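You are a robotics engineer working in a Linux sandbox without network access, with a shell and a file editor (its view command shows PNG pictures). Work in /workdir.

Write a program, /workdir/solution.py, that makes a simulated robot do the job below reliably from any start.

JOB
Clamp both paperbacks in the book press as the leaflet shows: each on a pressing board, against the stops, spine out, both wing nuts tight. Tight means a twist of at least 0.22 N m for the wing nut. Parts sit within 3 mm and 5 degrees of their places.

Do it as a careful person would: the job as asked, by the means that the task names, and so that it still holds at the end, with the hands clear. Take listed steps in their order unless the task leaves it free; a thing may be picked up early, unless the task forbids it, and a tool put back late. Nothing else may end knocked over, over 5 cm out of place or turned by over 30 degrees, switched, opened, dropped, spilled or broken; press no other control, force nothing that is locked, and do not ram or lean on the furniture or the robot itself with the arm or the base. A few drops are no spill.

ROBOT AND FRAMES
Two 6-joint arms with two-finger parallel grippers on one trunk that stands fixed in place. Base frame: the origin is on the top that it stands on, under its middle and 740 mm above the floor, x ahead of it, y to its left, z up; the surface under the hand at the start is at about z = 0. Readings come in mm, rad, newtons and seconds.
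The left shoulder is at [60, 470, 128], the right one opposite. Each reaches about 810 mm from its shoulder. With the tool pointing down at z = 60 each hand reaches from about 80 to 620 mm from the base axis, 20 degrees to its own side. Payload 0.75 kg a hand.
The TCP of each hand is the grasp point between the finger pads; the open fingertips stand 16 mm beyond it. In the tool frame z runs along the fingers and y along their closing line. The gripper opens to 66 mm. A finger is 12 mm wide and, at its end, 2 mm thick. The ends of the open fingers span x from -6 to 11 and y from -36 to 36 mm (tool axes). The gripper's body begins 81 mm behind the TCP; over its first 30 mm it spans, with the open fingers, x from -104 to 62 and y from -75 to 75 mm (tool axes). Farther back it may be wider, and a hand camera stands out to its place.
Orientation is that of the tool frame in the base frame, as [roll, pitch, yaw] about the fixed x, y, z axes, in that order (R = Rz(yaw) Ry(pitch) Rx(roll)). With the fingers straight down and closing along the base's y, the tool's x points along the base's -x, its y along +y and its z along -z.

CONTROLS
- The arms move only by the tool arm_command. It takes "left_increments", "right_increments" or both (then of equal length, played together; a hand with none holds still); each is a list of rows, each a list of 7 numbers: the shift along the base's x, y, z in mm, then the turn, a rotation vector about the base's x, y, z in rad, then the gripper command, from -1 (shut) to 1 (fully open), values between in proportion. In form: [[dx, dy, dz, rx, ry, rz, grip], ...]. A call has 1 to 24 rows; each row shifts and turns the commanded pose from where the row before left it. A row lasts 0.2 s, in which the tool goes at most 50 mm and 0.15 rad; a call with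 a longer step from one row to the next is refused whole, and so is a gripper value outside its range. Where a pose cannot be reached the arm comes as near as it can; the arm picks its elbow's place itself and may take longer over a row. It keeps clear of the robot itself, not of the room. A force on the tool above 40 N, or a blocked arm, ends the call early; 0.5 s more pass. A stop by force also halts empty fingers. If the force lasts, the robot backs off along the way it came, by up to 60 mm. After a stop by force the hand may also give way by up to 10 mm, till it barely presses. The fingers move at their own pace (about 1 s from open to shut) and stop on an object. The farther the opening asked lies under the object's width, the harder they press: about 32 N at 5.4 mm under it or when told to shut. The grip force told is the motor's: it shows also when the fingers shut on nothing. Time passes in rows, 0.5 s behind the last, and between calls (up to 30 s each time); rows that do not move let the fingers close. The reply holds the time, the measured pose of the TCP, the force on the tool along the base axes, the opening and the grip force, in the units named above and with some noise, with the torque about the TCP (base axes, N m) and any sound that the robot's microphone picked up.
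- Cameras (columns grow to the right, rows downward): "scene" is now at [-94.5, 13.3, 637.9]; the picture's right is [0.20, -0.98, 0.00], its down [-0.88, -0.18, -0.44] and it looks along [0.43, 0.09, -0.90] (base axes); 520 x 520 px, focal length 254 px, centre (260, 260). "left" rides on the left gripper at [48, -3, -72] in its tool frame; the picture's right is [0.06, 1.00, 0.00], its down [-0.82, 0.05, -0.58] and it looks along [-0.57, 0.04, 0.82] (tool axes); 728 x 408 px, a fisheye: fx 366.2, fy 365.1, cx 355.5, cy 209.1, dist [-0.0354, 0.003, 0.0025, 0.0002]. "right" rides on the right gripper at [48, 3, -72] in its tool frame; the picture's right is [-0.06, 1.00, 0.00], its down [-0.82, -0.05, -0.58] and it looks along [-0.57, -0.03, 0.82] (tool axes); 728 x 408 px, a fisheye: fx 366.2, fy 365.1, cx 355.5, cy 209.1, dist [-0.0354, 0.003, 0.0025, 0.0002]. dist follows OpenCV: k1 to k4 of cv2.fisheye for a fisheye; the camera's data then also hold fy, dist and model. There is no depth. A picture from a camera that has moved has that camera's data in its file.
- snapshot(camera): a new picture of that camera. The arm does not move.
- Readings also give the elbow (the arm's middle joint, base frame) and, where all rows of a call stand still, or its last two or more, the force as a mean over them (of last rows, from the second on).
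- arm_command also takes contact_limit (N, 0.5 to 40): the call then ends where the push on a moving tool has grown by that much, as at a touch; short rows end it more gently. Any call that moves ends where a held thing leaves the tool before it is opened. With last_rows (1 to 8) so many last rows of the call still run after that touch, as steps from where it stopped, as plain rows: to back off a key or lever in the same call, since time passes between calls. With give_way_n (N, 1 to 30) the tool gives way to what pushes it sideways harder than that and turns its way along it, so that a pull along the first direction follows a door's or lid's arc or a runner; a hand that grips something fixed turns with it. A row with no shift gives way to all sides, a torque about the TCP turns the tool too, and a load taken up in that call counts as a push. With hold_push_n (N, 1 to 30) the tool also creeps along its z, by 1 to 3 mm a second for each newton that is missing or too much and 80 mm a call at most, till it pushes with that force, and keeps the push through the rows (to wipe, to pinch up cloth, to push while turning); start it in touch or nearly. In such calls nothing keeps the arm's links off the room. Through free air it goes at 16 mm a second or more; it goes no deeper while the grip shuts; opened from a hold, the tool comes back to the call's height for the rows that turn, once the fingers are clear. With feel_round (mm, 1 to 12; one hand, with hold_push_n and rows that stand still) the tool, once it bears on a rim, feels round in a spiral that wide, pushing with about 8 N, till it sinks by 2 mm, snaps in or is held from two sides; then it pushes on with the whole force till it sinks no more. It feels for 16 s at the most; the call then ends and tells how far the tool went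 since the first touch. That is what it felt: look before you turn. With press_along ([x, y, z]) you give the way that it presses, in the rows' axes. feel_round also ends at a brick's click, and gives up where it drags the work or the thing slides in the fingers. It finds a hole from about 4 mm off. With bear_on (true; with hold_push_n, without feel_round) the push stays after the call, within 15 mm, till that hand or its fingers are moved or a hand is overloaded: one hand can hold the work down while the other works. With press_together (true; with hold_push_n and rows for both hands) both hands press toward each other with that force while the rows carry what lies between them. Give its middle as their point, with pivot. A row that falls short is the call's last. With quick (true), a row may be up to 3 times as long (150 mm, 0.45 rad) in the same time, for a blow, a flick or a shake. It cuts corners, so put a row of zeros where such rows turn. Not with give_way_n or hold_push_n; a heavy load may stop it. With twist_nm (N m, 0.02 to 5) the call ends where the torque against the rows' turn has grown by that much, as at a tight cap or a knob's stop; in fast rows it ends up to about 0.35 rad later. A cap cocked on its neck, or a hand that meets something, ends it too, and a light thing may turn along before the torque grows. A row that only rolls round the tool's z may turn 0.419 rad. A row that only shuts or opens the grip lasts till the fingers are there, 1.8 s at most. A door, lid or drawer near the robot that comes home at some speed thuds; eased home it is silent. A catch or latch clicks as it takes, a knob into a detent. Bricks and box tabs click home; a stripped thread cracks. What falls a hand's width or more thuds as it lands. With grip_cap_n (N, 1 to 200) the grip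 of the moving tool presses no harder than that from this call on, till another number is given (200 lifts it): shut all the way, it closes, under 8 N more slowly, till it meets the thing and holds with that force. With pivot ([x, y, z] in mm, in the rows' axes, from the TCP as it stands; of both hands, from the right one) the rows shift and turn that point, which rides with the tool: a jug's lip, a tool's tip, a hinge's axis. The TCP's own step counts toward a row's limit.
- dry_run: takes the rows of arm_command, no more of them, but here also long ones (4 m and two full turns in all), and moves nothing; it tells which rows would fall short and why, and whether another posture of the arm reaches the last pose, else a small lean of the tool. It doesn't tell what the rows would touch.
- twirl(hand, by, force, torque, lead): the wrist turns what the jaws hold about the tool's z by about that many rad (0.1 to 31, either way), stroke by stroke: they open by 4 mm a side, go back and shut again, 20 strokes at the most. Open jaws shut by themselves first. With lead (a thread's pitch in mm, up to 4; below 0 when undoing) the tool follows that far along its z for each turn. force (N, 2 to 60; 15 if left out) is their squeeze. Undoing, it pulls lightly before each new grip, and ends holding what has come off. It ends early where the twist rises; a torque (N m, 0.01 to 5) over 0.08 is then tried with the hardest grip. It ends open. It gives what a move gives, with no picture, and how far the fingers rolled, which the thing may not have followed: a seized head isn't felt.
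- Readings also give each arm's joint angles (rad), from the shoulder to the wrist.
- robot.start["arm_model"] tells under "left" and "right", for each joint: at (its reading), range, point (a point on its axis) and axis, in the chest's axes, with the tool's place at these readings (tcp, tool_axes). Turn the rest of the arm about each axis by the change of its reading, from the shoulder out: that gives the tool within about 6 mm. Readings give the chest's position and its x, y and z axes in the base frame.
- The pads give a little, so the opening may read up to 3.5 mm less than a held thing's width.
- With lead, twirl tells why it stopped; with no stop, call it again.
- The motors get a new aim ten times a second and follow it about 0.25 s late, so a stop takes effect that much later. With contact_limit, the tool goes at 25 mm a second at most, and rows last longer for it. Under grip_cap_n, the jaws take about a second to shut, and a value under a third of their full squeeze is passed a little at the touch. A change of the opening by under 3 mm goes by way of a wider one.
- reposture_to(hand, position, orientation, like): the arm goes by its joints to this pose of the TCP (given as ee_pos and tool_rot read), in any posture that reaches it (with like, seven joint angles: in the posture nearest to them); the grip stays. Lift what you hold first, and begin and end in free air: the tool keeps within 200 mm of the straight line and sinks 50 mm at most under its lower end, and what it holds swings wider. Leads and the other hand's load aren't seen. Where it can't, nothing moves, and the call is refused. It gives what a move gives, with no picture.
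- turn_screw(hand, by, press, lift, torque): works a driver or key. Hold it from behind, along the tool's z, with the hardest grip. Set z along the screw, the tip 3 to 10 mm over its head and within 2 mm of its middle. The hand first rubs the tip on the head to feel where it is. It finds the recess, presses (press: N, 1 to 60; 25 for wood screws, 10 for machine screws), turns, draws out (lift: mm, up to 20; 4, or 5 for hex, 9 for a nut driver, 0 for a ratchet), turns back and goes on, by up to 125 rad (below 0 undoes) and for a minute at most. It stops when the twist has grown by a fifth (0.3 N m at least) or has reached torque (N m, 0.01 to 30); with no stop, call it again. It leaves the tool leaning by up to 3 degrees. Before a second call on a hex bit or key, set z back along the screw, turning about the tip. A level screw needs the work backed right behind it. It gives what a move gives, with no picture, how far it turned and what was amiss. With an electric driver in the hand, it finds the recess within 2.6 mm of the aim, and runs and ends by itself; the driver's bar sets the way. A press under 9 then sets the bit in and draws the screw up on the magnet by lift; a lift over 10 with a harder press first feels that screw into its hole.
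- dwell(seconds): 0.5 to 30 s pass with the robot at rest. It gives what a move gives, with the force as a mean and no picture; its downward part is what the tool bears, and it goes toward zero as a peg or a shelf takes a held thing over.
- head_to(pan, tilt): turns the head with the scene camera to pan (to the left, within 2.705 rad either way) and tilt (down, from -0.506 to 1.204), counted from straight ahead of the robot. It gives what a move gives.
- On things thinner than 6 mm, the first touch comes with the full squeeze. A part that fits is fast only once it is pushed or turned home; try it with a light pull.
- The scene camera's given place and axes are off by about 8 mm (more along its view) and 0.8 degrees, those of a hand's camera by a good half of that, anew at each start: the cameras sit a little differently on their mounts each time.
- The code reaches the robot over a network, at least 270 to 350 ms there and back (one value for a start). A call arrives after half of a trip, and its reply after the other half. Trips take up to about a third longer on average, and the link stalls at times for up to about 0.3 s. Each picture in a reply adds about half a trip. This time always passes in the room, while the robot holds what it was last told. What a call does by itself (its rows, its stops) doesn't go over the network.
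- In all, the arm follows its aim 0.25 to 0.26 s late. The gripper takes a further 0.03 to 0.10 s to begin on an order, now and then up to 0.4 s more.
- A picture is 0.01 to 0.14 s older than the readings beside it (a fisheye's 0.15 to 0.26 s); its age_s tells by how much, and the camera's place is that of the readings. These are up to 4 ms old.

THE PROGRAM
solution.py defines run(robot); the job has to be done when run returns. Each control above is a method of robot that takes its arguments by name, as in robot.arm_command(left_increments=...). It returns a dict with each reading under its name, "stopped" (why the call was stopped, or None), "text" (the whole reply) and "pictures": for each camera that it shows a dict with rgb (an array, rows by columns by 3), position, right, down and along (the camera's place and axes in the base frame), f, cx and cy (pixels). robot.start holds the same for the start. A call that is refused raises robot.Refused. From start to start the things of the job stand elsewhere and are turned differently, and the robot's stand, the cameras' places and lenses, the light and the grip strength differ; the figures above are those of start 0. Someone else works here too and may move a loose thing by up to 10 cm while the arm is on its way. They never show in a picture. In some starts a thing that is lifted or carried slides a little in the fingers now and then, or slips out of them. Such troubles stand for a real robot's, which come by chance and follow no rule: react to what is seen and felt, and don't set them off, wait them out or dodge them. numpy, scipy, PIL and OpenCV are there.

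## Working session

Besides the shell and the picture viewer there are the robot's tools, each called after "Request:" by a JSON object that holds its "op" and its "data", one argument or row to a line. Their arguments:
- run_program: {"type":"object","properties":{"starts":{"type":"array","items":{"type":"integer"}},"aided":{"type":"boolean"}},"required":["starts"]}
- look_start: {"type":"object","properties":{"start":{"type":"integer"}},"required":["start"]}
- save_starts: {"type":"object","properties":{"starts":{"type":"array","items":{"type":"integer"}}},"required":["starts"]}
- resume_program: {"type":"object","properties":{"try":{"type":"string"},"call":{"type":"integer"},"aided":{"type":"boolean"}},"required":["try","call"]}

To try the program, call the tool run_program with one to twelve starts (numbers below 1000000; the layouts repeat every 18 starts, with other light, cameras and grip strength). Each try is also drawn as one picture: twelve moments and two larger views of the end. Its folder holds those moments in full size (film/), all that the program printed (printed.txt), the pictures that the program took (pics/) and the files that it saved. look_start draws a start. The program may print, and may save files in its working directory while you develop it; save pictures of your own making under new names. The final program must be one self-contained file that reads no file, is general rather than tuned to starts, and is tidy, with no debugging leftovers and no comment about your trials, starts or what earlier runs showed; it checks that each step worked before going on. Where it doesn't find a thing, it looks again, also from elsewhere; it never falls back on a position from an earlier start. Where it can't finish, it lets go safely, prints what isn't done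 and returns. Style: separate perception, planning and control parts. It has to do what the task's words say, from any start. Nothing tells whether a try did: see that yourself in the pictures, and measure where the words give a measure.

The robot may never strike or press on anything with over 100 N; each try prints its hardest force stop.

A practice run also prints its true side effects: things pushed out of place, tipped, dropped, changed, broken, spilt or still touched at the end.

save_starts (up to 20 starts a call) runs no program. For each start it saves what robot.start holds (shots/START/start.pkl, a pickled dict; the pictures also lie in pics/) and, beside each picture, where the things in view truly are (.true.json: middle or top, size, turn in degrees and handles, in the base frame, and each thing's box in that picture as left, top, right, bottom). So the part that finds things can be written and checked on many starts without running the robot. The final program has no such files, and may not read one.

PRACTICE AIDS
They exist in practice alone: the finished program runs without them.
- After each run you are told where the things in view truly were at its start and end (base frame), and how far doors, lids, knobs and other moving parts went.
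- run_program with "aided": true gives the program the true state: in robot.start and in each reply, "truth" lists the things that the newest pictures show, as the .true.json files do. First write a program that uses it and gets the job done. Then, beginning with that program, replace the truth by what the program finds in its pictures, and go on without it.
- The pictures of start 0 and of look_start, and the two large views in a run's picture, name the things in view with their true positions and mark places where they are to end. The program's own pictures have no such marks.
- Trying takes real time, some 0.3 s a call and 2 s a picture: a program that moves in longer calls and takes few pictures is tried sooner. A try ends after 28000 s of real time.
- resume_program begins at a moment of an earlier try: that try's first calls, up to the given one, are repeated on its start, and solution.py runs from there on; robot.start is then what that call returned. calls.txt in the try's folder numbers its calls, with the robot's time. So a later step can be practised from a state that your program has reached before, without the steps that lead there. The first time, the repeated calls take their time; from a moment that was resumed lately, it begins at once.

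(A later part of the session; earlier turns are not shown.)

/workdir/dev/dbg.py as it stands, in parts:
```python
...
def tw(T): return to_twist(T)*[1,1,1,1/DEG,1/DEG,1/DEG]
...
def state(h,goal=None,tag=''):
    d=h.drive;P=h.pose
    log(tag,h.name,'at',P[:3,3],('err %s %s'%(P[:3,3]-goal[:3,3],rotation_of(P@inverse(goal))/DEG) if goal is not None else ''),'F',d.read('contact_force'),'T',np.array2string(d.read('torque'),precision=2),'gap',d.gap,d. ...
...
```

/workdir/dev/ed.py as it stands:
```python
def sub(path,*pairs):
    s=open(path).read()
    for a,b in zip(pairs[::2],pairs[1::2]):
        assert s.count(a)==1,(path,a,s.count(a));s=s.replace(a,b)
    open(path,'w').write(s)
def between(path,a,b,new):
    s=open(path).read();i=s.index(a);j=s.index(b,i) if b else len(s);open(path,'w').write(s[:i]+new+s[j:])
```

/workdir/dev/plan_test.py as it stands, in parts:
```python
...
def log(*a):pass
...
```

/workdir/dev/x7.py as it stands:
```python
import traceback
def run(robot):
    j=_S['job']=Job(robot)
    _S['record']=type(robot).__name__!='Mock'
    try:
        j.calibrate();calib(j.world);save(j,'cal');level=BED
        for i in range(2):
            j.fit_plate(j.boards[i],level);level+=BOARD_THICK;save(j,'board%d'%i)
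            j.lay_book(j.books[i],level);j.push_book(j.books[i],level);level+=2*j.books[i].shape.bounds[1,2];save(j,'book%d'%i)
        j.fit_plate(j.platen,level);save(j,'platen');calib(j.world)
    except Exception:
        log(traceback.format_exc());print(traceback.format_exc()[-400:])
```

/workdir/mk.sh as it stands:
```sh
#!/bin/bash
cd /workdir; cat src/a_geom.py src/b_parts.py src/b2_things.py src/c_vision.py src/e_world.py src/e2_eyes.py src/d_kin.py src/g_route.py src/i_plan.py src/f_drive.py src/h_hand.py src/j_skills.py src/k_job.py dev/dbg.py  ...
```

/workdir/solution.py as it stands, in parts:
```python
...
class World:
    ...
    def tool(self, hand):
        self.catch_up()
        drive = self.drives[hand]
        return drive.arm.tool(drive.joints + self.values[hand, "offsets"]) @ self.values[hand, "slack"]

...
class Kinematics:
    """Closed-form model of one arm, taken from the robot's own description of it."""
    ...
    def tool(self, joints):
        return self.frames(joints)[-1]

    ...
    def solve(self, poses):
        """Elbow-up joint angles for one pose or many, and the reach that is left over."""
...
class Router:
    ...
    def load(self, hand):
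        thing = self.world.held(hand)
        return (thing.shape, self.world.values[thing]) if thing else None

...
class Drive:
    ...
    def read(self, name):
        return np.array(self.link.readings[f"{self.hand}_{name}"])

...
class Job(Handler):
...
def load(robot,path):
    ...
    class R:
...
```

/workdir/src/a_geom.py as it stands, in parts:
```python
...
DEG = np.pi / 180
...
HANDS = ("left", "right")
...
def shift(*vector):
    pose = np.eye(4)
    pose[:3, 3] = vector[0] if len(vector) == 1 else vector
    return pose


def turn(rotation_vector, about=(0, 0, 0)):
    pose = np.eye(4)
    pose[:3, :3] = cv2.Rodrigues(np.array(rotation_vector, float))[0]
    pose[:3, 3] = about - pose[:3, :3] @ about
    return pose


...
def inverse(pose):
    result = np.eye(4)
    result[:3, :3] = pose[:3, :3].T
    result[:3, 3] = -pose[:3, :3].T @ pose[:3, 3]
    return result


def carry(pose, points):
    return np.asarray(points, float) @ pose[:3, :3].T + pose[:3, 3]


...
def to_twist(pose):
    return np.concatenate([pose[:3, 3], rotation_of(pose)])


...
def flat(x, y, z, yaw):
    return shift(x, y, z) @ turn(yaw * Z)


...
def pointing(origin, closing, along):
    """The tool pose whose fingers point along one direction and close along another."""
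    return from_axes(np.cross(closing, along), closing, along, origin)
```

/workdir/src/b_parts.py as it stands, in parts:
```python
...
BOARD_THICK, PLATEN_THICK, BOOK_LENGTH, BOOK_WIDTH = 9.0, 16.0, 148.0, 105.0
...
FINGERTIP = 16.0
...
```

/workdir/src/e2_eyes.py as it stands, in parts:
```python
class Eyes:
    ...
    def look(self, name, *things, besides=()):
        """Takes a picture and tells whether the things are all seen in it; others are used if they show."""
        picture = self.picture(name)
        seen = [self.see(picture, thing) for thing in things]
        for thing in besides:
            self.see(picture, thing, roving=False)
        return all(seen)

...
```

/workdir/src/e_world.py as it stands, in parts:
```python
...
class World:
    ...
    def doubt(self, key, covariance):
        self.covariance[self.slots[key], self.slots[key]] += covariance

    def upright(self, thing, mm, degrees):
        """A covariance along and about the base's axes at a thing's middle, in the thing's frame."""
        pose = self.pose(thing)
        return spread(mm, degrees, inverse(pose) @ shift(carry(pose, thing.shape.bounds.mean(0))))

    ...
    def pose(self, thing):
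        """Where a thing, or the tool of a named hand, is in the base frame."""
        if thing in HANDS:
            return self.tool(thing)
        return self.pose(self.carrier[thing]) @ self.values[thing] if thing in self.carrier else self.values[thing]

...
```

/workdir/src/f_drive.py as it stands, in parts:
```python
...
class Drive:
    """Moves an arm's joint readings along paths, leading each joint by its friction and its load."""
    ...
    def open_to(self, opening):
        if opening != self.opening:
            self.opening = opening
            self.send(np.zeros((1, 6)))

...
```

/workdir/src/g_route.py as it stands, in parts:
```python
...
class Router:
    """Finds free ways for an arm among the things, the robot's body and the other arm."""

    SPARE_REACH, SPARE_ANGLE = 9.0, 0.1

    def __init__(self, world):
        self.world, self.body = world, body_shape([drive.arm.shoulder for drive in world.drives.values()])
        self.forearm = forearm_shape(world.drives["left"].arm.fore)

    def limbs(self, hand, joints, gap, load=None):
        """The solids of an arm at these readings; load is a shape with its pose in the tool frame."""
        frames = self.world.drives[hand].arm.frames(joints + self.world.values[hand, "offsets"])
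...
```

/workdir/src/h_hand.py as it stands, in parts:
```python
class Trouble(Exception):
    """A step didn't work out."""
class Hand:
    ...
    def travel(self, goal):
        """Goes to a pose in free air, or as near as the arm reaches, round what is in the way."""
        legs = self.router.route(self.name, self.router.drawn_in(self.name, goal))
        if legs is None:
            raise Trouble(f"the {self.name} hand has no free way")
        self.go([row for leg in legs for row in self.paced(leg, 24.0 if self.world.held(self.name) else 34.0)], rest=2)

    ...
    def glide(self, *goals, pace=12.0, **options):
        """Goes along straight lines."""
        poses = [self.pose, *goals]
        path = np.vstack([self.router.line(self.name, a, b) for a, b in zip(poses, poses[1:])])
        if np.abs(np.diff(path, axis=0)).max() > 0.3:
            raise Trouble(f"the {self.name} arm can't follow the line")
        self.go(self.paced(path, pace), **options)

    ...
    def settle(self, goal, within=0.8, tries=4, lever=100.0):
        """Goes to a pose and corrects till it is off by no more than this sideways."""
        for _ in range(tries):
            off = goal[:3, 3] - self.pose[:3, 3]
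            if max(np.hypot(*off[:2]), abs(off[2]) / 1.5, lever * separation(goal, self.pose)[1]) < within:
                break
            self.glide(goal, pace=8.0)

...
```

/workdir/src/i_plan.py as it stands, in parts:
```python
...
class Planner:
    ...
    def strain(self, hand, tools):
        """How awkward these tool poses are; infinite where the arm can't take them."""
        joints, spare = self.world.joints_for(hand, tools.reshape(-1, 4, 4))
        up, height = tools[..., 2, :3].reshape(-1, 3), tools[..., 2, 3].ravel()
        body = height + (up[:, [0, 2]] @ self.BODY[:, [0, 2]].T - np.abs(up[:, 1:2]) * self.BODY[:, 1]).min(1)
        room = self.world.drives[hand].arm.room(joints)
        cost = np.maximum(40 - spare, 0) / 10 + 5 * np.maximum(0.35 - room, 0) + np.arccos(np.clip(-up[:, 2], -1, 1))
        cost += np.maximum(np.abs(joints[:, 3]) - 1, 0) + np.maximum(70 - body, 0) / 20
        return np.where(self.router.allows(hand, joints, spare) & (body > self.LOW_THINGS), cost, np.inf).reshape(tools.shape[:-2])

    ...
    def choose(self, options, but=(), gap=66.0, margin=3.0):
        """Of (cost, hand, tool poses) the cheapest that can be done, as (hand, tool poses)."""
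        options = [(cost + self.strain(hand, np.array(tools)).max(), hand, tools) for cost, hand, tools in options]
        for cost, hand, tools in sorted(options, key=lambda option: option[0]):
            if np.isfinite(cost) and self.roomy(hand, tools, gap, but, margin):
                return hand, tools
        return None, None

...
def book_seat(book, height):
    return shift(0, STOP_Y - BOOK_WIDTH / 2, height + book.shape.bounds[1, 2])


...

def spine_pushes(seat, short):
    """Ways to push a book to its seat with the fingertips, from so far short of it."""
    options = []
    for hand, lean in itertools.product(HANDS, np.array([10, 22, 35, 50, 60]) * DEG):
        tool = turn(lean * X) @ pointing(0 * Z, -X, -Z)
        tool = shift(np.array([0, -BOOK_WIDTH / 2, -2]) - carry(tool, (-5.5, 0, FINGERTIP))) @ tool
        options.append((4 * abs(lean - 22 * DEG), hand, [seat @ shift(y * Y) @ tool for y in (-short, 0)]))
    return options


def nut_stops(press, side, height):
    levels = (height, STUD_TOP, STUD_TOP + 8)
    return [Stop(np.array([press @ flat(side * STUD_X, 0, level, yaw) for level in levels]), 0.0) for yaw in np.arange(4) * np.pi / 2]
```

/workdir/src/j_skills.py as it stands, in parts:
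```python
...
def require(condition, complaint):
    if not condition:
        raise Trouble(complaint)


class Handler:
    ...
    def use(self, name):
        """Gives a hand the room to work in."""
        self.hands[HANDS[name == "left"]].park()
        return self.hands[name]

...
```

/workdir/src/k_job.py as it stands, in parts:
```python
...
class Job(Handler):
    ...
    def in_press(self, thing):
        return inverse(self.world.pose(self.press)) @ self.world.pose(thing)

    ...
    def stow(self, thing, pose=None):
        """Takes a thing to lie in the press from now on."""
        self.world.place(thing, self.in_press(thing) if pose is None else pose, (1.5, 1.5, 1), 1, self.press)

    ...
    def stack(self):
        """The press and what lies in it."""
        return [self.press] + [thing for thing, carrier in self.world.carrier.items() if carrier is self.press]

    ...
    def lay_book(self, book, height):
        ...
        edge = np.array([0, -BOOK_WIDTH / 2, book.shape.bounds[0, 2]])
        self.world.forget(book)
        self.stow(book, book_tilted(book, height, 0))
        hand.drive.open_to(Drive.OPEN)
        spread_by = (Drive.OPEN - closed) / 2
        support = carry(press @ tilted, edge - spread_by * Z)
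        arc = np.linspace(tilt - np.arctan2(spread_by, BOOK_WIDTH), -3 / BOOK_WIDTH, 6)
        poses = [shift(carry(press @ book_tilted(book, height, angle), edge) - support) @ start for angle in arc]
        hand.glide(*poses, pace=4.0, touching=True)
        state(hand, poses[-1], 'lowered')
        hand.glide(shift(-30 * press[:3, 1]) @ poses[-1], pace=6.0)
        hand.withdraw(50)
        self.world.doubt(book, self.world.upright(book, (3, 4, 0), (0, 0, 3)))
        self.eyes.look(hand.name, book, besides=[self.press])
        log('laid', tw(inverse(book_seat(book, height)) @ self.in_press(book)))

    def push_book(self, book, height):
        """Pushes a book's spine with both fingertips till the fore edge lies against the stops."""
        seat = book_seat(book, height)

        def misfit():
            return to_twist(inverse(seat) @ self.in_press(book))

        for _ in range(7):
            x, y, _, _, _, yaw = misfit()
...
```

```bash
cd /workdir && tail -42 runs/015_start1/log.txt | cut -c1-230; tail -40 runs/015_start0/log.txt | head -32| cut -c1-200
```

```text
[241]  see right pink paperback OK (109 0.99 0.76) chi 2 d [ 0.1 -2.   0.3  0.2  0.3  0.1] at [213.7  69.3  96.7] yaw -12.8 up [-0.1  0.1 57.3] 
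[241]  see right press OK (208 0.75 0.82) chi 3 d [ 0.   0.8 -0.4 -0.4 -0.   0.1] at [215.2  76.4  66.7] yaw -12.8 up [-0.2  0.1 57.3] 
[241]  see right pressing board FAIL (17 0.88 0.08) chi 8 d [ 0.2 -0.9 -0.3  0.2 -0.2  0. ] at [215.1  75.3  55.3] yaw -12.9 up [-0.2  0.  57.3] 
[241]  see right green paperback OK (70 0.97 0.87) chi 7 d [-0.2 -0.7 -0.  -0.9 -0.1  0. ] at [215.1  69.6  69.2] yaw -13.3 up [-0.2  0.3 57.3] 
[241]  see right pressing board FAIL (0 0.00 0.00) chi 0 d [ 0. -0.  0.  0.  0.  0.] at [214.3  76.5  84.4] yaw -13.0 up [ 0.1  0.1 57.3] 
[241] before push [ 0.3 -2.2  0.   0.1  0.1 -0. ]
[245] pushed right at [200.1   8.6 107.9] err [ 1.1 -1.7  0.4] [-0.1  0.  -0.2] F [ -3.8 -13.6  -1.4] T [ 0.39 -0.26  0.01] gap 66.0 0.1
[248]  see right pink paperback OK (104 0.94 0.75) chi 3 d [ 0.9 -1.8 -0.1  0.3  0.4  0.2] at [214.4  69.2  96.7] yaw -12.8 up [-0.1  0.1 57.3] 
[248]  see right press OK (212 0.76 0.82) chi 3 d [ 0.2  0.4  0.  -0.5 -0.2 -0. ] at [215.2  76.4  66.7] yaw -12.9 up [-0.2  0.1 57.3] 
[248]  see right pressing board FAIL (19 0.89 0.10) chi 10 d [ 0.2 -1.  -0.3  0.2 -0.2 -0. ] at [215.1  75.2  55.3] yaw -12.9 up [-0.2  0.  57.3] 
[248]  see right green paperback OK (70 0.97 0.88) chi 7 d [-0.1 -0.7 -0.  -0.9 -0.1  0.1] at [215.1  69.5  69.3] yaw -13.3 up [-0.2  0.3 57.3] 
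[248]  see right pressing board FAIL (0 0.00 0.00) chi 0 d [ 0. -0.  0.  0.  0.  0.] at [214.2  76.4  84.5] yaw -13.0 up [ 0.1  0.1 57.3] 
[248] before push [ 0.6 -2.1 -0.   0.1  0.1 -0.1]
[252] pushed right at [199.7  10.1 109.9] err [ 0.7 -0.2  2.3] [ 0.1 -0.  -0.3] F [ -3.6 -15.   -2.4] T [ 0.43 -0.07  0.02] gap 66.0 0.1
[255]  see right pink paperback OK (109 0.98 0.76) chi 2 d [ 0.7 -1.5 -0.3  0.2  0.2 -0.3] at [214.3  69.6  96.7] yaw -13.2 up [-0.2  0.1 57.3] 
[255]  see right press OK (209 0.76 0.82) chi 2 d [ 0.2  0.4 -0.2 -0.4 -0.1 -0. ] at [215.2  76.4  66.7] yaw -12.9 up [-0.2  0.1 57.3] 
[255]  see right pressing board FAIL (19 0.95 0.10) chi 10 d [ 0.2 -1.  -0.3  0.2 -0.2  0. ] at [215.1  75.2  55.3] yaw -12.9 up [-0.2  0.  57.3] 
[255]  see right green paperback OK (71 0.97 0.85) chi 7 d [-0.  -0.8 -0.2 -0.9 -0.   0.1] at [215.1  69.4  69.3] yaw -13.3 up [-0.2  0.3 57.3] 
[255]  see right pressing board FAIL (0 0.00 0.00) chi 0 d [-0. -0.  0.  0.  0.  0.] at [214.2  76.4  84.5] yaw -13.0 up [ 0.1  0.1 57.3] 
[255] before push [ 0.4 -1.5 -0.   0.1  0.1 -0.4]
[255] SAVED book1 call 255
[255] PLAN platen places 0 0.0s ('left', 'grasp', [0], 'final', array([215.1,  76.5, 105.2,  -0.1,  -0.2, -12.9]))
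[260]  see left platen OK (142 0.87 0.99) chi 7 d [-3.5 -1.   3.   0.2  1.3  0.7] at [ 267.8 -171.3   44.4] yaw -90.1 up [-1.5 -0.  57.3] 
[262]  see left platen OK (126 0.80 0.93) chi 1 d [-0.3  0.6  0.   0.   0.1  0.1] at [ 267.9 -171.3   44.4] yaw -90.0 up [-1.5 -0.1 57.3] 
[264]  see left platen OK (112 0.63 0.91) (109 0.67 0.96) chi 3 d [ 0.   0.2  0.2 -0.4  0.   0. ] at [ 267.9 -171.3   44.4] yaw -90.0 up [-1.4 -0.1 57.3] 
[270]  see left platen OK (71 0.73 0.92) (70 0.76 0.88) chi 2 d [-2.6  0.   0.5 -0.9 -0.4 -0.5] at [ 267.3 -168.5   80.7] yaw -90.2 up [-0.1 -0.3 57.3] held [-3.5 -0.4 -0.1 -1.  -0.1 -0.4]
[271]  see scene press OK (384 0.86 0.64) chi 0 d [-0.1 -0.1 -0.   0.1 -0.1  0.1] at [215.1  76.5  66.7] yaw -12.8 up [-0.2  0.1 57.3] 
[272] STOPPED arm_command stopped in row 4 (left hand): the force on the tool passed its limit at 40 N (the readings are from after the stop); the commanded pose is now the measured one
[272] Traceback (most recent call last):
  File "solution.py", line 1836, in run
    j.fit_plate(j.platen,level);save(j,'platen');calib(j.world)
    ~~~~~~~~~~~^^^^^^^^^^^^^^^^
  File "solution.py", line 1652, in fit_plate
    hand.travel(goal(STUD_TOP + 25, 0, aside))
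    ~~~~~~~~~~~^^^^^^^^^^^^^^^^^^^^^^^^^^^^^^^
  File "solution.py", line 1411, in travel
    self.go([row for leg in legs for row in self.paced(leg, 24.0 if self.world.held(self.name) else 34.0)], rest=2)
    ~~~~~~~^^^^^^^^^^^^^^^^^^^^^^^^^^^^^^^^^^^^^^^^^^^^^^^^^^^^^^^^^^^^^^^^^^^^^^^^^^^^^^^^^^^^^^^^^^^^^^^^^^^^^^^^
  File "solution.py", line 1404, in go
    raise Trouble(f"the {self.name} hand was stopped: {stopped}")
<run_path>.Trouble: the left hand was stopped: stopped in row 4 (left hand): the force on the tool passed its limit at 40 N (the readings are from after the stop); the commanded pose is now the measured one

[130] before push [ -0.2 -18.2  -0.    0.1  -0.1   0.1]
[133] pushed left at [174.5 208.6  76.4] err [-1.9  2.2 -3.4] [0.6 0.  0.3] F [-3.9 11.2 -0.6] T [ 0.27  0.34 -0.05] gap 66.0 0.0
[136]  see left green paperback OK (103 0.99 0.82) chi 2 d [-0.4 -2.8  0.4  0.1  0.1  0.4] at [179.6 146.3  69. ] yaw -177.1 up [-0.2 -0.1 57.3] 
[136]  see left press OK (230 0.80 0.65) chi 7 d [-0.2  1.1  0.5 -0.5 -0.1  0. ] at [179.6 138.4  66.5] yaw -177.5 up [-0.1 -0.1 57.3] 
[136]  see left pressing board FAIL (0 0.00 0.00) chi 0 d [0. 0. 0. 0. 0. 0.] at [179.7 139.3  54.8] yaw -177.6 up [-0.3  0.1 57.3] 
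[136] before push [-0.1 -3.5 -0.2  0.2  0.   0.3]
[139] pushed left at [176.3 208.2  77.5] err [-0.3  1.8 -2.4] [0.3 0.3 0.3] F [-4.6 10.8 -0.1] T [ 0.23  0.32 -0.05] gap 66.0 0.1
[142]  see left green paperback OK (106 0.95 0.81) chi 2 d [-0.2 -2.5 -0.3  0.1  0.1  0.3] at [179.4 146.1  69. ] yaw -177.2 up [-0.2 -0.1 57.3] 
[142]  see left press OK (231 0.86 0.64) chi 7 d [ 0.   1.2  0.3 -0.6  0.   0. ] at [179.5 138.4  66.5] yaw -177.5 up [-0.1 -0.1 57.3] 
[142]  see left pressing board FAIL (0 0.00 0.00) chi 0 d [ 0. -0.  0.  0.  0.  0.] at [179.7 139.3  54.9] yaw -177.6 up [-0.3  0.1 57.3] 
[142] before push [-0.2 -3.3 -0.1  0.1  0.   0.3]
[145] pushed left at [175.  208.4  78.3] err [-1.5  2.  -1.7] [0.1 0.3 0.3] F [-5.4 10.8  0.1] T [ 0.13  0.25 -0.05] gap 66.0 0.1
[148]  see left green paperback OK (105 0.97 0.83) chi 2 d [ 0.1 -2.3  0.2  0.3  0.2  0.4] at [179. 146.  69.] yaw -177.1 up [-0.2 -0.1 57.3] 
[148]  see left press OK (232 0.78 0.63) chi 7 d [ 0.1  1.1  0.4 -0.5 -0.1 -0. ] at [179.4 138.4  66.6] yaw -177.5 up [-0.1 -0.1 57.3] 
[148]  see left pressing board FAIL (0 0.00 0.00) chi 0 d [ 0. -0.  0.  0.  0.  0.] at [179.6 139.3  54.9] yaw -177.6 up [-0.3  0.1 57.3] 
[148] before push [-0.  -3.2 -0.1  0.1  0.   0.3]
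[151] pushed left at [174.3 208.3  78.9] err [-1.6  1.9 -1.1] [ 0.1 -0.   0.3] F [-3.9 10.2 -0.5] T [ 0.29  0.21 -0.13] gap 66.0 0.0
[154]  see left green paperback OK (104 0.98 0.82) chi 2 d [-0.5 -3.  -0.4  0.1  0.1  0.2] at [179.5 146.5  69.1] yaw -177.3 up [-0.1 -0.1 57.3] 
[154]  see left press OK (232 0.82 0.64) chi 4 d [-0.1  0.6  0.3 -0.5  0.1  0. ] at [179.4 138.4  66.6] yaw -177.4 up [-0.1 -0.1 57.3] 
[154]  see left pressing board FAIL (0 0.00 0.00) chi 0 d [-0.  0. -0.  0.  0.  0.] at [179.6 139.3  54.9] yaw -177.6 up [-0.3  0.1 57.3] 
[154] before push [-0.3 -3.2 -0.1  0.1 -0.   0.1]
[158] pushed left at [175.5 209.1  77.4] err [-0.7  2.7 -2.6] [0.2 0.4 0.1] F [-4.7  9.1  1.2] T [ 0.25  0.27 -0.08] gap 66.0 0.0
[161]  see left green paperback OK (109 0.97 0.82) chi 2 d [-0.2 -2.6 -0.2  0.2  0.1  0.1] at [179.2 146.2  69.1] yaw -177.3 up [-0.1 -0.1 57.3] 
[161]  see left press OK (232 0.80 0.63) chi 6 d [ 0.   0.8  0.4 -0.5 -0.  -0.1] at [179.4 138.4  66.6] yaw -177.4 up [-0.1 -0.1 57.3] 
[161]  see left pressing board FAIL (0 0.00 0.00) chi 0 d [0. 0. 0. 0. 0. 0.] at [179.6 139.3  54.9] yaw -177.6 up [-0.3  0.1 57.3] 
[161] before push [-0.1 -3.1 -0.1  0.1  0.   0.1]
[164] pushed left at [174.3 208.7  74. ] err [-1.9  2.3 -6. ] [1.  0.7 0.3] F [-3.8  9.5  1.1] T [ 0.26  0.29 -0.08] gap 66.0 0.1
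[167]  see left green paperback OK (110 0.95 0.83) chi 2 d [-0.4 -2.4  0.5  0.3  0.1  0.2] at [179.4 146.2  69.1] yaw -177.3 up [-0.1 -0.1 57.3] 
[167]  see left press OK (232 0.82 0.65) chi 7 d [-0.2  1.   0.3 -0.6  0.   0. ] at [179.4 138.4  66.6] yaw -177.4 up [-0.1 -0.2 57.3] 
[167]  see left pressing board FAIL (0 0.00 0.00) chi 0 d [ 0.  0. -0.  0.  0.  0.] at [179.5 139.3  55. ] yaw -177.6 up [-0.3  0.1 57.3] 
[167] before push [-0.1 -3.1 -0.1  0.1  0.   0.2]
[170] pushed left at [174.3 206.5  77.6] err [-1.5  0.1 -2.5] [0.3 0.  0.1] F [-3.2 12.2  0.8] T [ 0.29  0.31 -0.09] gap 66.0 0.2
```

```bash
cd /workdir && ls runs/015_start1 | tail -20; ls runs/015_start1/film; cat dev/mont.py dev/crop.py; python dev/mont.py /tmp/m.png 2 1 0 runs/015_start0/ov_0167_left.jpg runs/015_start7/ov_0257_right.jpg runs/015_start1/ov_0270_left.jpg runs/015_start1/ov_0264_left.jpg
```

```text
ov_0201_right.jpg
ov_0206_right.jpg
ov_0210_scene.jpg
ov_0211_right.jpg
ov_0213_right.jpg
ov_0218_right.jpg
ov_0228_right.jpg
ov_0230_right.jpg
ov_0235_right.jpg
ov_0241_right.jpg
ov_0248_right.jpg
ov_0255_right.jpg
ov_0260_left.jpg
ov_0262_left.jpg
ov_0264_left.jpg
ov_0270_left.jpg
ov_0271_scene.jpg
pics
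printed.txt
solution.py
00_0s.png
01_33s.png
02_69s.png
03_110s.png
04_133s.png
05_168s.png
06_218s.png
07_272s.png
08_342s.png
09_469s.png
10_568s.png
11_641s.png
import sys,glob
from PIL import Image,ImageDraw
# usage: mont.py out cols scale rot files...
out,cols,sc,rot=sys.argv[1],int(sys.argv[2]),float(sys.argv[3]),int(sys.argv[4])
fs=sys.argv[5:]
ims=[]
for f in fs:
    im=Image.open(f).convert('RGB')
    if rot and im.size[0]!=im.size[1]: im=im.rotate(rot)
    im=im.resize((int(im.size[0]*sc),int(im.size[1]*sc)),Image.LANCZOS)
    ImageDraw.Draw(im).text((3,3),f.split('/')[-1],fill=(255,255,0))
    ims.append(im)
W=max(i.size[0] for i in ims);H=max(i.size[1] for i in ims)
M=Image.new('RGB',(W*cols,H*((len(ims)+cols-1)//cols)))
for k,i in enumerate(ims): M.paste(i,(W*(k%cols),H*(k//cols)))
M.save(out)
import sys
from PIL import Image,ImageDraw
# crop.py out scale x0 y0 x1 y1 files...  (hand pictures from pics/ are turned by 180 like the overlays)
out,sc=sys.argv[1],int(sys.argv[2]);box=tuple(map(int,sys.argv[3:7]));ims=[]
for f in sys.argv[7:]:
    im=Image.open(f).convert('RGB')
    if '/pics/' in f and im.size[0]!=im.size[1]: im=im.rotate(180)
    im=im.crop(box);im=im.resize((im.size[0]*sc,im.size[1]*sc),Image.BICUBIC);ImageDraw.Draw(im).text((3,3),f.split('/')[-1],fill=(255,255,0));ims.append(im)
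n=max(1,1500//ims[0].size[0]);W,H=ims[0].size
M=Image.new('RGB',(W*min(n,len(ims)),H*((len(ims)+n-1)//n)))
for k,i in enumerate(ims): M.paste(i,(W*(k%n),H*(k//n)))
M.save(out)
```

View /tmp/m.png

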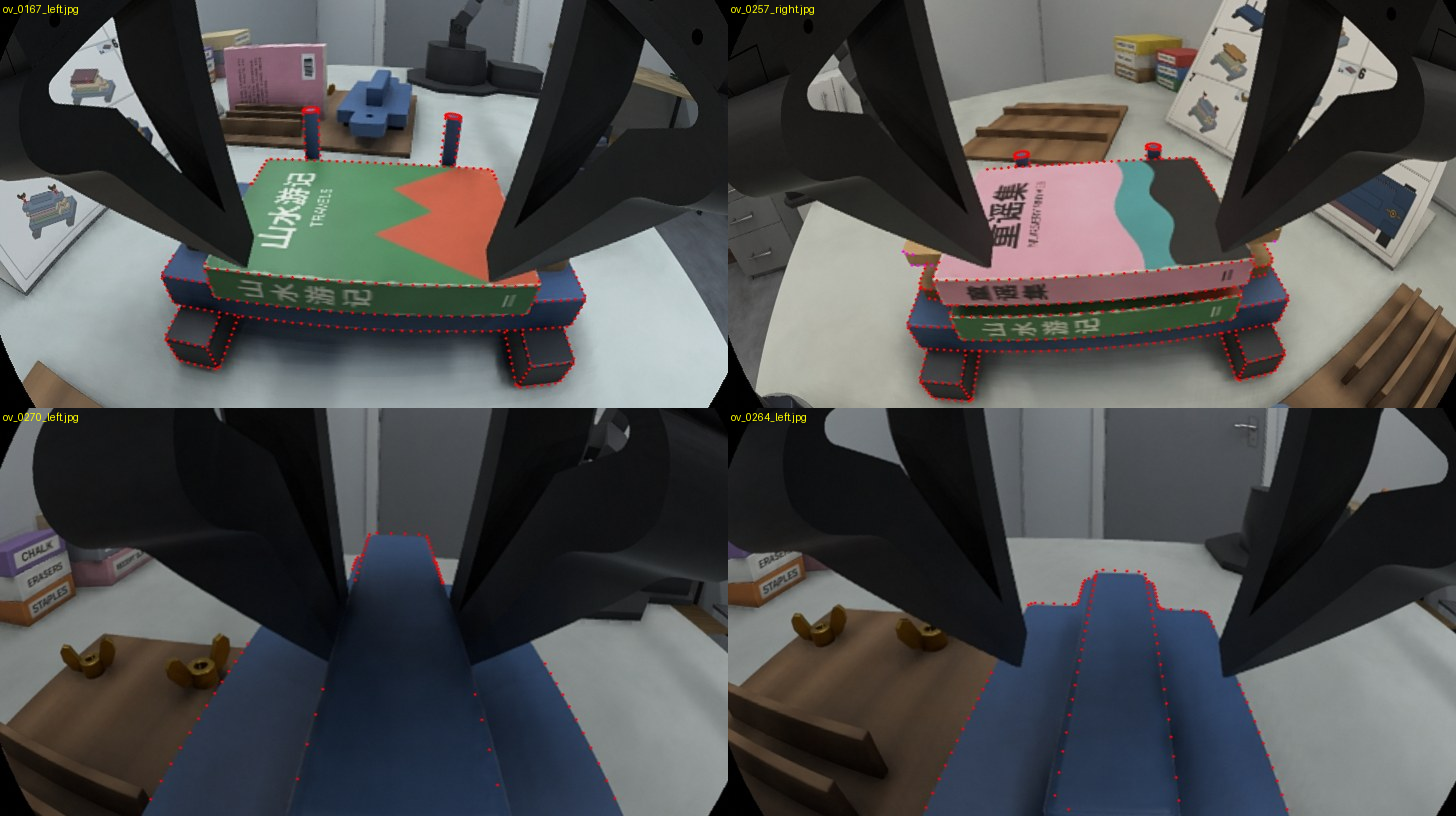

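View /workdir/runs/015_start1/film.png

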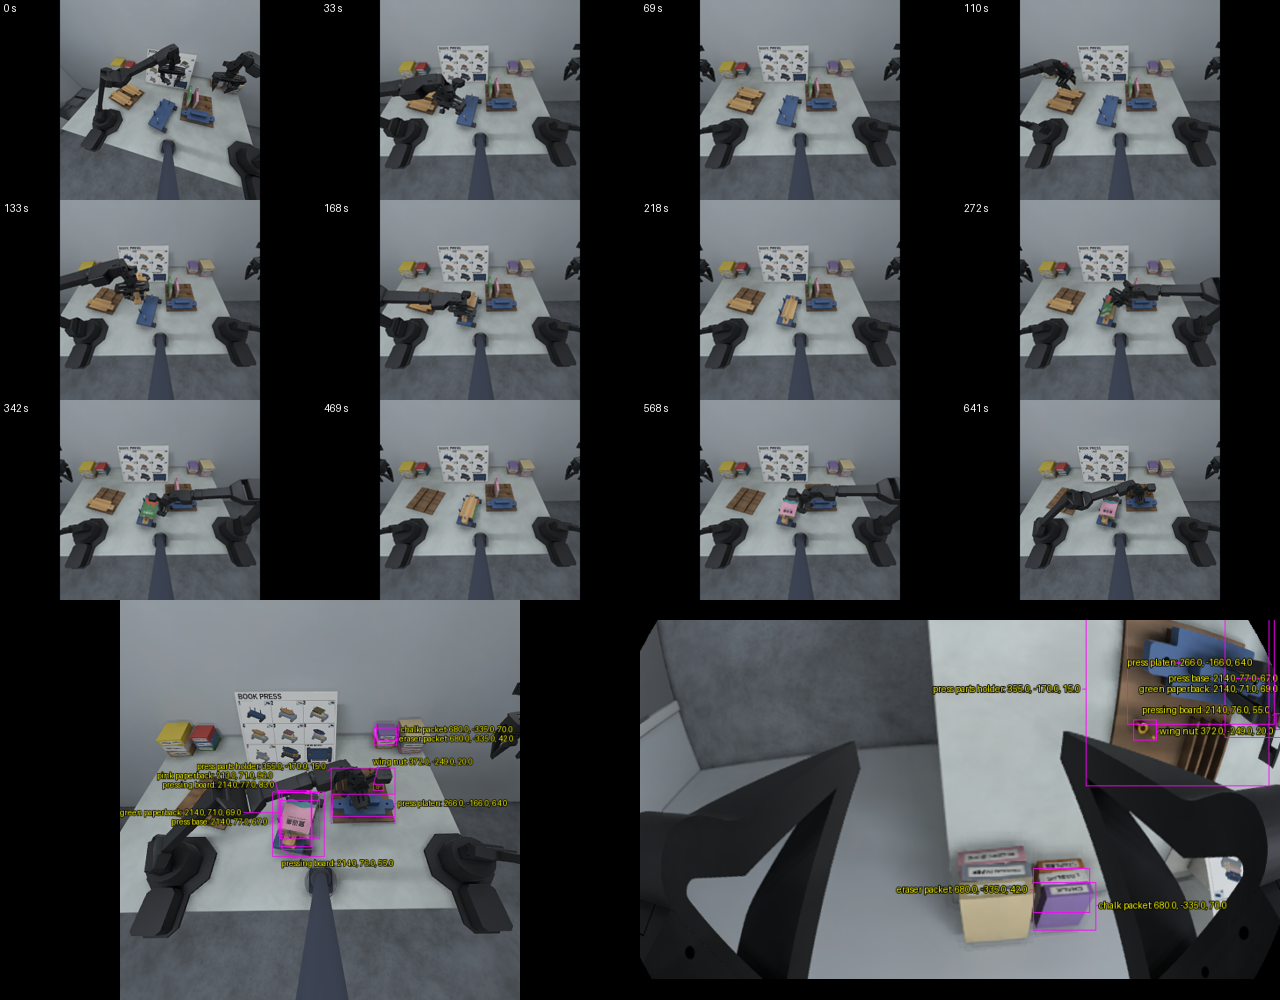

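```bash
cd /workdir && cat > /tmp/q.py <<'E'
import pickle,sys,numpy as np
__name__='x'
exec(open('/workdir/solution.py').read().split('import time,pickle')[0])
np.set_printoptions(suppress=True,precision=2,linewidth=190)
st=pickle.load(open('/workdir/shots/1/start.pkl','rb'))
f=open(sys.argv[1]+'/drive.pkl','rb');R=[]
while True:
    try:R.append(pickle.load(f))
    except EOFError:break
for r in R:
    if int(sys.argv[2])<=r['n']<=int(sys.argv[3]):
        K=Kinematics(st['arm_model'][r['hand']],st['chest position'])
        print(r['n'],r['hand'],r['q'],'spare %.1f goal spare %.1f'%(K.solve(r['tool'])[1],K.solve(K.tool(r['goal']))[1]),r['tool'][:3,3],'F',r['F'],'T',r['T'],'sag',r['sag']*1000)
E
python /tmp/q.py runs/015_start1 256 272; tail -3 runs/015_start1/calls.txt | cut -c1-1200
```

```text
256 right [-0.13 -0.46  1.75 -0.02  1.82 -0.12] spare 174.3 goal spare 176.3 [ 270.99 -500.15  306.85] F [9.6 0.5 5.7] T [-0.1  -0.43 -0.01] sag [ 4.58 -5.85 -6.51 -0.12  4.7   6.1 ]
259 left [ 1.17  0.64  1.    0.22  1.02 -0.55] spare 48.9 goal spare 47.3 [ 268.25 -113.28  137.09] F [-8.6 19.8 -3.6] T [ 0.32  0.07 -0.08] sag [  1.19 -14.98 -13.79   2.05  -0.02   3.24]
261 left [ 1.2   0.81  0.83  0.2   1.02 -0.51] spare 30.3 goal spare 31.7 [ 265.77 -148.15   95.94] F [-10.3  25.4  -3.8] T [-0.07  0.02 -0.04] sag [  1.93 -23.71   1.16  -0.82  -8.77   3.53]
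263 left [ 1.2   0.87  0.78  0.19  1.01 -0.5 ] spare 25.2 goal spare 25.8 [ 266.02 -157.3    77.4 ] F [-9.8 27.7 -1.3] T [ 0.29  0.18 -0.09] sag [  3.52 -27.81   7.61  -6.73 -18.92   6.24]
265 left [ 1.21  0.95  0.7   0.18  1.   -0.49] spare 19.3 goal spare 18.2 [ 268.19 -170.05   57.98] F [-11.3  31.4  -3.2] T [-0.34 -0.05  0.03] sag [  3.21 -20.61  -7.16  -0.88  -2.98   2.7 ]
266 left [ 1.21  0.96  0.68  0.19  1.02 -0.49] spare 18.0 goal spare 18.2 [ 265.29 -170.52   56.8 ] F [-11.5  31.9  -2.5] T [-0.23 -0.18  0.06] sag [  3.21 -22.98  -4.5   -2.27  -6.44   2.37]
267 left [ 1.21  0.96  0.68  0.19  1.01 -0.49] spare 18.0 goal spare 18.2 [ 265.61 -171.16   57.17] F [ 1.7 -6.4 -1.4] T [-0.02  0.09  0.02] sag [  1.29 -25.26  -1.94  -2.27  -6.44   2.37]
269 left [ 1.21  0.97  0.54  0.17  1.15 -0.46] spare 8.7 goal spare 9.3 [ 266.33 -171.42   93.87] F [-12.9  34.5  -7.3] T [-0.34 -0.03  0.05] sag [  1.29 -36.72   9.56  -0.24 -17.63  -4.45]
272 left [ 1.21  0.96  0.6   0.17  1.11 -0.46] spare 12.3 goal spare 95.9 [ 265.71 -168.2    78.04] F [  4.4 -14.    2.9] T [ 0.37  0.03 -0.03] sag [  1.29 -36.72   9.56  -0.24 -17.63  -4.45]
270 636.3 s snapshot
271 637.5 s snapshot
272 640.4 s arm_command
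```

```bash
cd /workdir && python - <<'E'
import json,glob
f=sorted(glob.glob('shots/0/pics/*scene*.true.json'))[0]
d=json.load(open(f))
for t in (d if isinstance(d,list) else d.get('things',d)): print({k:v for k,v in t.items() if k!='box'})
E
ls runs/015_start0/pics | tail -6; python dev/crop.py /tmp/c.png 3 140 90 620 400 runs/015_start0/ov_0167_left.jpg
```

```text
{'name': 'press base', 'centre': [178.0, 136.0, 67.0], 'size': [240.0, 140.0, 134.0], 'yaw': -178.0, 'tilt': 0, 'foot_top_z': [0.0, 134.0]}
{'name': 'pressing board', 'centre': [237.0, 388.0, 27.0], 'size': [232.0, 88.0, 9.0], 'yaw': -94.0, 'tilt': 0, 'foot_top_z': [22.0, 31.0]}
{'name': 'green paperback', 'centre': [348.0, -121.0, 61.0], 'size': [20.0, 105.0, 148.0], 'yaw': -93.0, 'tilt': 90, 'foot_top_z': [8.0, 113.0]}
{'name': 'pressing board', 'centre': [355.0, 379.0, 27.0], 'size': [232.0, 88.0, 9.0], 'yaw': -94.0, 'tilt': 0, 'foot_top_z': [22.0, 31.0]}
{'name': 'pink paperback', 'centre': [345.0, -176.0, 61.0], 'size': [17.0, 105.0, 148.0], 'yaw': -93.0, 'tilt': 90, 'foot_top_z': [8.0, 113.0]}
{'name': 'press platen', 'centre': [201.0, -199.0, 43.0], 'size': [232.0, 88.0, 42.0], 'yaw': -93.0, 'tilt': 0, 'foot_top_z': [22.0, 64.0]}
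{'name': 'wing nut', 'centre': [300.0, -273.0, 20.0], 'size': [43.0, 17.0, 24.0], 'yaw': 11.0, 'tilt': 0, 'foot_top_z': [8.0, 32.0]}
{'name': 'wing nut', 'centre': [396.0, -305.0, 20.0], 'size': [43.0, 17.0, 24.0], 'yaw': -133.0, 'tilt': 0, 'foot_top_z': [8.0, 32.0]}
{'name': 'press parts holder', 'centre': [289.0, -204.0, 15.0], 'size': [240.0, 280.0, 30.0], 'yaw': -93.0, 'tilt': 0, 'foot_top_z': [0.0, 30.0]}
{'name': 'book press leaflet', 'centre': [556.0, -6.0, 133.0], 'size': [420.0, 193.0, 265.0], 'yaw': -93.0, 'tilt': 0, 'foot_top_z': [0.0, 265.0]}
{'name': 'chalk packet', 'centre': [630.0, -385.0, 70.0], 'size': [85.0, 95.0, 28.0], 'yaw': -93.0, 'tilt': 0, 'foot_top_z': [56.0, 84.0]}
{'name': 'eraser packet', 'centre': [630.0, -385.0, 42.0], 'size': [85.0, 95.0, 28.0], 'yaw': -88.0, 'tilt': 0, 'foot_top_z': [28.0, 56.0]}
{'name': 'staple packet', 'centre': [630.0, -385.0, 14.0], 'size': [85.0, 95.0, 28.0], 'yaw': -91.0, 'tilt': 0, 'foot_top_z': [0.0, 28.0]}
{'name': 'book pocket packet', 'centre': [610.0, -505.0, 85.0], 'size': [110.0, 130.0, 34.0], 'yaw': -88.0, 'tilt': 0, 'foot_top_z': [68.0, 102.0]}
{'name': 'board rest', 'centre': [296.0, 384.0, 11.0], 'size': [240.0, 220.0, 22.0], 'yaw': -94.0, 'tilt': 0, 'foot_top_z': [0.0, 22.0]}
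{'name': 'carbon paper packet', 'centre': [610.0, -505.0, 51.0], 'size': [110.0, 130.0, 34.0], 'yaw': -91.0, 'tilt': 0, 'foot_top_z': [34.0, 68.0]}
185_left.json
185_left.png
193_left.json
193_left.png
199_left.json
199_left.png
```

View /tmp/c.png

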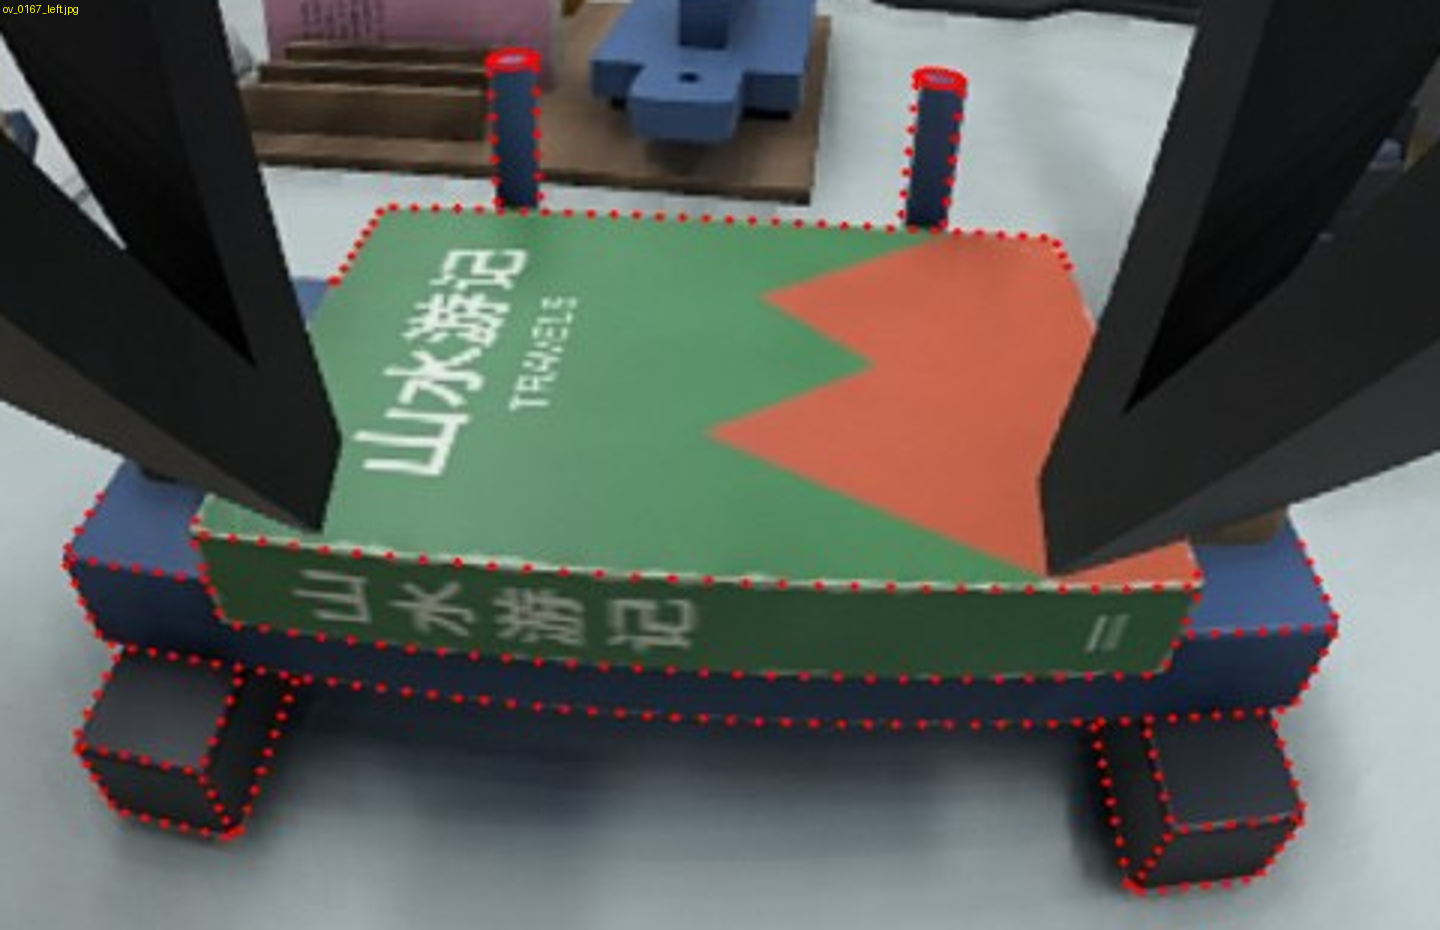

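```bash
cd /workdir && cat dev/plan_test.py && python - <<'E'
import sys;sys.path.insert(0,'dev')
from ed import *
between('src/i_plan.py','def spine_pushes','def nut_stops','''def book_face(side):
    """In a book's frame, the middle of its spine (side 0) or of an end, with y pointing into the book."""
    return flat(side * BOOK_LENGTH / 2, 0, 0, side * np.pi / 2) if side else shift(0, -BOOK_WIDTH / 2, 0)


def pushes(face, short):
    """Ways to push a face to this pose with both fingertips, from so far short of it."""
    options = []
    for hand, lean in itertools.product(HANDS, np.array([0, 10, 22, 35, 50, 60]) * DEG):
        tool = turn(lean * X) @ pointing(0 * Z, -X, -Z)
        tool = shift(-2 * Z - carry(tool, (-5.5, 0, FINGERTIP))) @ tool
        options.append((4 * abs(lean - 22 * DEG), hand, [face @ shift(y * Y) @ tool for y in (-short, 0)]))
    return options


''')
sub('src/g_route.py','SPARE_REACH, SPARE_ANGLE = 9.0, 0.1','SPARE_REACH, SPARE_ANGLE = 24.0, 0.1')
sub('src/i_plan.py','np.maximum(40 - spare, 0) / 10','np.maximum(60 - spare, 0) / 10')
sub('src/k_job.py','''        hand.glide(*poses, pace=4.0, touching=True)
''','''        hand.glide(*poses, pace=4.0)
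        hand.settle(poses[-1], 1.5, 2)
''')
between('src/k_job.py','    def push_book',None,'''    def misfit(self, book, height):
        """A book's offsets from its seat along and across the press, and its turn."""
        return to_twist(inverse(book_seat(book, height)) @ self.in_press(book))[[0, 1, 5]]

    def push_book(self, book, height, side):
        """Pushes a book's spine till the fore edge is stopped, or an end till it lies in the middle."""
        world, seat = self.world, book_seat(book, height)
        x, y, yaw = self.misfit(book, height)
        ended = seat @ (shift(0, y, 0) if side else shift(x, 0, 0))
        short = (side * x if side else -y) + 33 * abs(yaw) + 7
        name, tools = self.planner.choose(pushes(world.pose(self.press) @ ended @ book_face(side), short), [book])
        if not name:
            return False
        hand, tool = self.use(name), inverse(world.pose(self.press) @ ended @ book_face(side)) @ tools[1]

        def goal(ahead, up=0.0):
            return world.pose(self.press) @ ended @ book_face(side) @ shift(0, ahead, up) @ tool

        hand.drive.open_to(Drive.OPEN)
        hand.travel(goal(-short - 15, 55))
        require(self.eyes.look(name, self.press, besides=self.stack[1:]), "the press is out of sight")
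        hand.settle(goal(-short), 1.2, 3)
        if side:
            hand.glide(goal(-1.5), pace=1.5)
            hand.glide(goal(0), pace=1.0)
        else:
            hand.glide(goal(2.5), pace=2.5, touching=True)
        state(hand, goal(0), 'pushed %d' % side); log('tip', tw(inverse(goal(0)) @ hand.pose), tw(inverse(world.pose(self.press)) @ goal(0)))
        hand.glide(goal(-12), goal(-25, 55))
        self.stow(book, ended)
        world.doubt(book, world.upright(book, (2, 2, 0), (0, 0, 2)))
        require(self.eyes.look(name, book, besides=[self.press]), f"the {book.name} is out of sight")
        log('after push', self.misfit(book, height) / (1, 1, DEG))
        return True

    def seat_book(self, book, height):
        """Brings a book that lies on its board against the stops and to the middle."""
        for _ in range(4):
            require(self.push_book(book, height, 0), f"no hand reaches the spine of the {book.name}")
            x, y, yaw = self.misfit(book, height)
            if abs(x) > 1.6 and self.push_book(book, height, np.sign(x)):
                continue
            if abs(x) < 3 and y > -4.5 and abs(yaw) < 2 * DEG:
                return
        raise Trouble(f"the {book.name} doesn't come to its place")


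''')
sub('dev/x7.py','j.push_book','j.seat_book')
E
./mk.sh dev/x7.py && time ./mock.sh 2>&1 | cut -c1-220
```

```text
import os,sys;os.makedirs('/tmp/w',exist_ok=True);os.chdir('/tmp/w')
import json,glob
src=open('/workdir/solution.py').read();exec(src)
def log(*a):pass
def layout(s):
    T={}
    for f in glob.glob(f'/workdir/shots/{s}/pics/*.true.json'):
        for t in json.load(open(f))['things']: T[(t['name'],tuple(t['centre']))]=t
    return list(T.values())
def truepose(t):
    x,y,z=t['centre'];n=t['name'];a=t['yaw']*DEG
    if 'paperback' in n: return flat(x,y,z-.5,a-np.pi/2)@STANDING
    T=flat(x,y,z,a)
    if n=='wing nut' and t['tilt']>30: T=T@turn(t['tilt']*DEG*X)
    return T@shift(0,0,-t['size'][2]/2)
def make(s):
    class R: start=pickle.load(open(f'/workdir/shots/{s}/start.pkl','rb'))
    j=Job(R());w=j.world;L=layout(s);by=lambda n:[t for t in L if t['name']==n]
    for n,ths in(('press base',[j.press]),('pressing board',j.boards),('green paperback',j.books[:1]),('pink paperback',j.books[1:]),('press platen',[j.platen]),('wing nut',j.nuts),('book press leaflet',[j.leaflet])):
        for t,th in zip(by(n),ths): w.place(th,truepose(t),1,1)
    if j.leaflet not in w.values: w.place(j.leaflet,flat(540 if s==6 else 630,100,0,-np.pi/2),1,1)
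    boxes=[(inverse(flat(*t['centre'],t['yaw']*DEG)),np.array(t['size'][:2])/2+18) for t in L if t['name'] in('press base','press parts holder','board rest','book press leaflet','press platen')]
    def bare(p):
        ok=(np.hypot(p[...,0],p[...,1])>66)&((p[...,0]>0)|(abs(p[...,1])>70))&(p[...,0]>-80)
        for T,h in boxes: ok&=(np.abs(carry(T,p)[...,:2])>h).any(-1)
        return ok
    return j,bare
def chain(j,bare,thing,targets,grasps):
    out='';t=time.time()
    for _ in range(4):
        leg=j.planner.next_leg(thing,targets,grasps) or j.planner.next_leg(thing,targets,grasps,j.handover_places(thing,bare))
        if not leg: return out+'NONE'
        T=leg.stop.poses[0];i=[i for i,g in enumerate(thing.grasps) if g is leg.grasp][0]
        out+='%s%d'%(leg.hand[0].upper(),i)
        if leg.final: return out+'/%d'%round(angle_between((T@leg.grasp.pose)[:3,2],-Z)/DEG)+('(%.0fs)'%(time.time()-t) if time.time()-t>3 else '')
        out+='>%d,%d%s>'%(T[0,3],T[1,3],'h' if T[2,3]>100 else '');j.world.place(thing,T,1,1)
    return out+'LOOP'
if __name__=='__main__':
  for s in map(int,sys.argv[1:]):
    j,bare=make(s);w=j.world;P=w.pose(j.press);level=BED;o=[]
    for i in range(2):
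        b=j.boards[i];o.append('b:'+chain(j,bare,b,plate_stops(P,level),b.grasps));j.stow(b,shift(0,0,level));level+=9
        b=j.books[i];o.append('B:'+chain(j,bare,b,book_stops(P,b,level),b.grasps));j.stow(b,book_seat(b,level))
        n,tl=j.planner.choose(spine_pushes(P@book_seat(b,level),32,3),[b]);o.append('push:'+(n[0]+'%d'%round(angle_between(tl[0][:3,2],-Z)/DEG) if n else 'NONE'));level+=2*b.shape.bounds[1,2]
    b=j.platen;o.append('P:'+chain(j,bare,b,plate_stops(P,level),b.grasps));j.stow(b,shift(0,0,level));level+=16
    for side,b in zip((-1,1),j.nuts): o.append('n:'+chain(j,bare,b,nut_stops(P,side,level),b.grasps[:2]));w.forget(b)
    print(s,' '.join(o),flush=True)
start 0 calls 260 rows 1781 28s
start 1 calls 215 rows 1507 21s
start 2 calls 191 rows 1341 18s
start 3 calls 254 rows 1743 53s
start 4 calls 259 rows 1743 62s
start 5 calls 227 rows 1570 32s
start 6 calls 235 rows 1641 33s
start 7 calls 215 rows 1524 26s
start 8 calls 261 rows 1784 28s
start 9 calls 193 rows 1366 20s
start 10 calls 213 rows 1494 22s
start 11 calls 256 rows 1726 24s
start 12 calls 232 rows 1577 47s
start 13 calls 217 rows 1520 52s
start 14 calls 235 rows 1614 48s
start 15 calls 189 rows 1345 29s
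start 16 calls 219 rows 1492 25s
start 17 calls 205 rows 1440 23s
real	5m4.400s
user	9m42.314s
sys	0m1.063s
```

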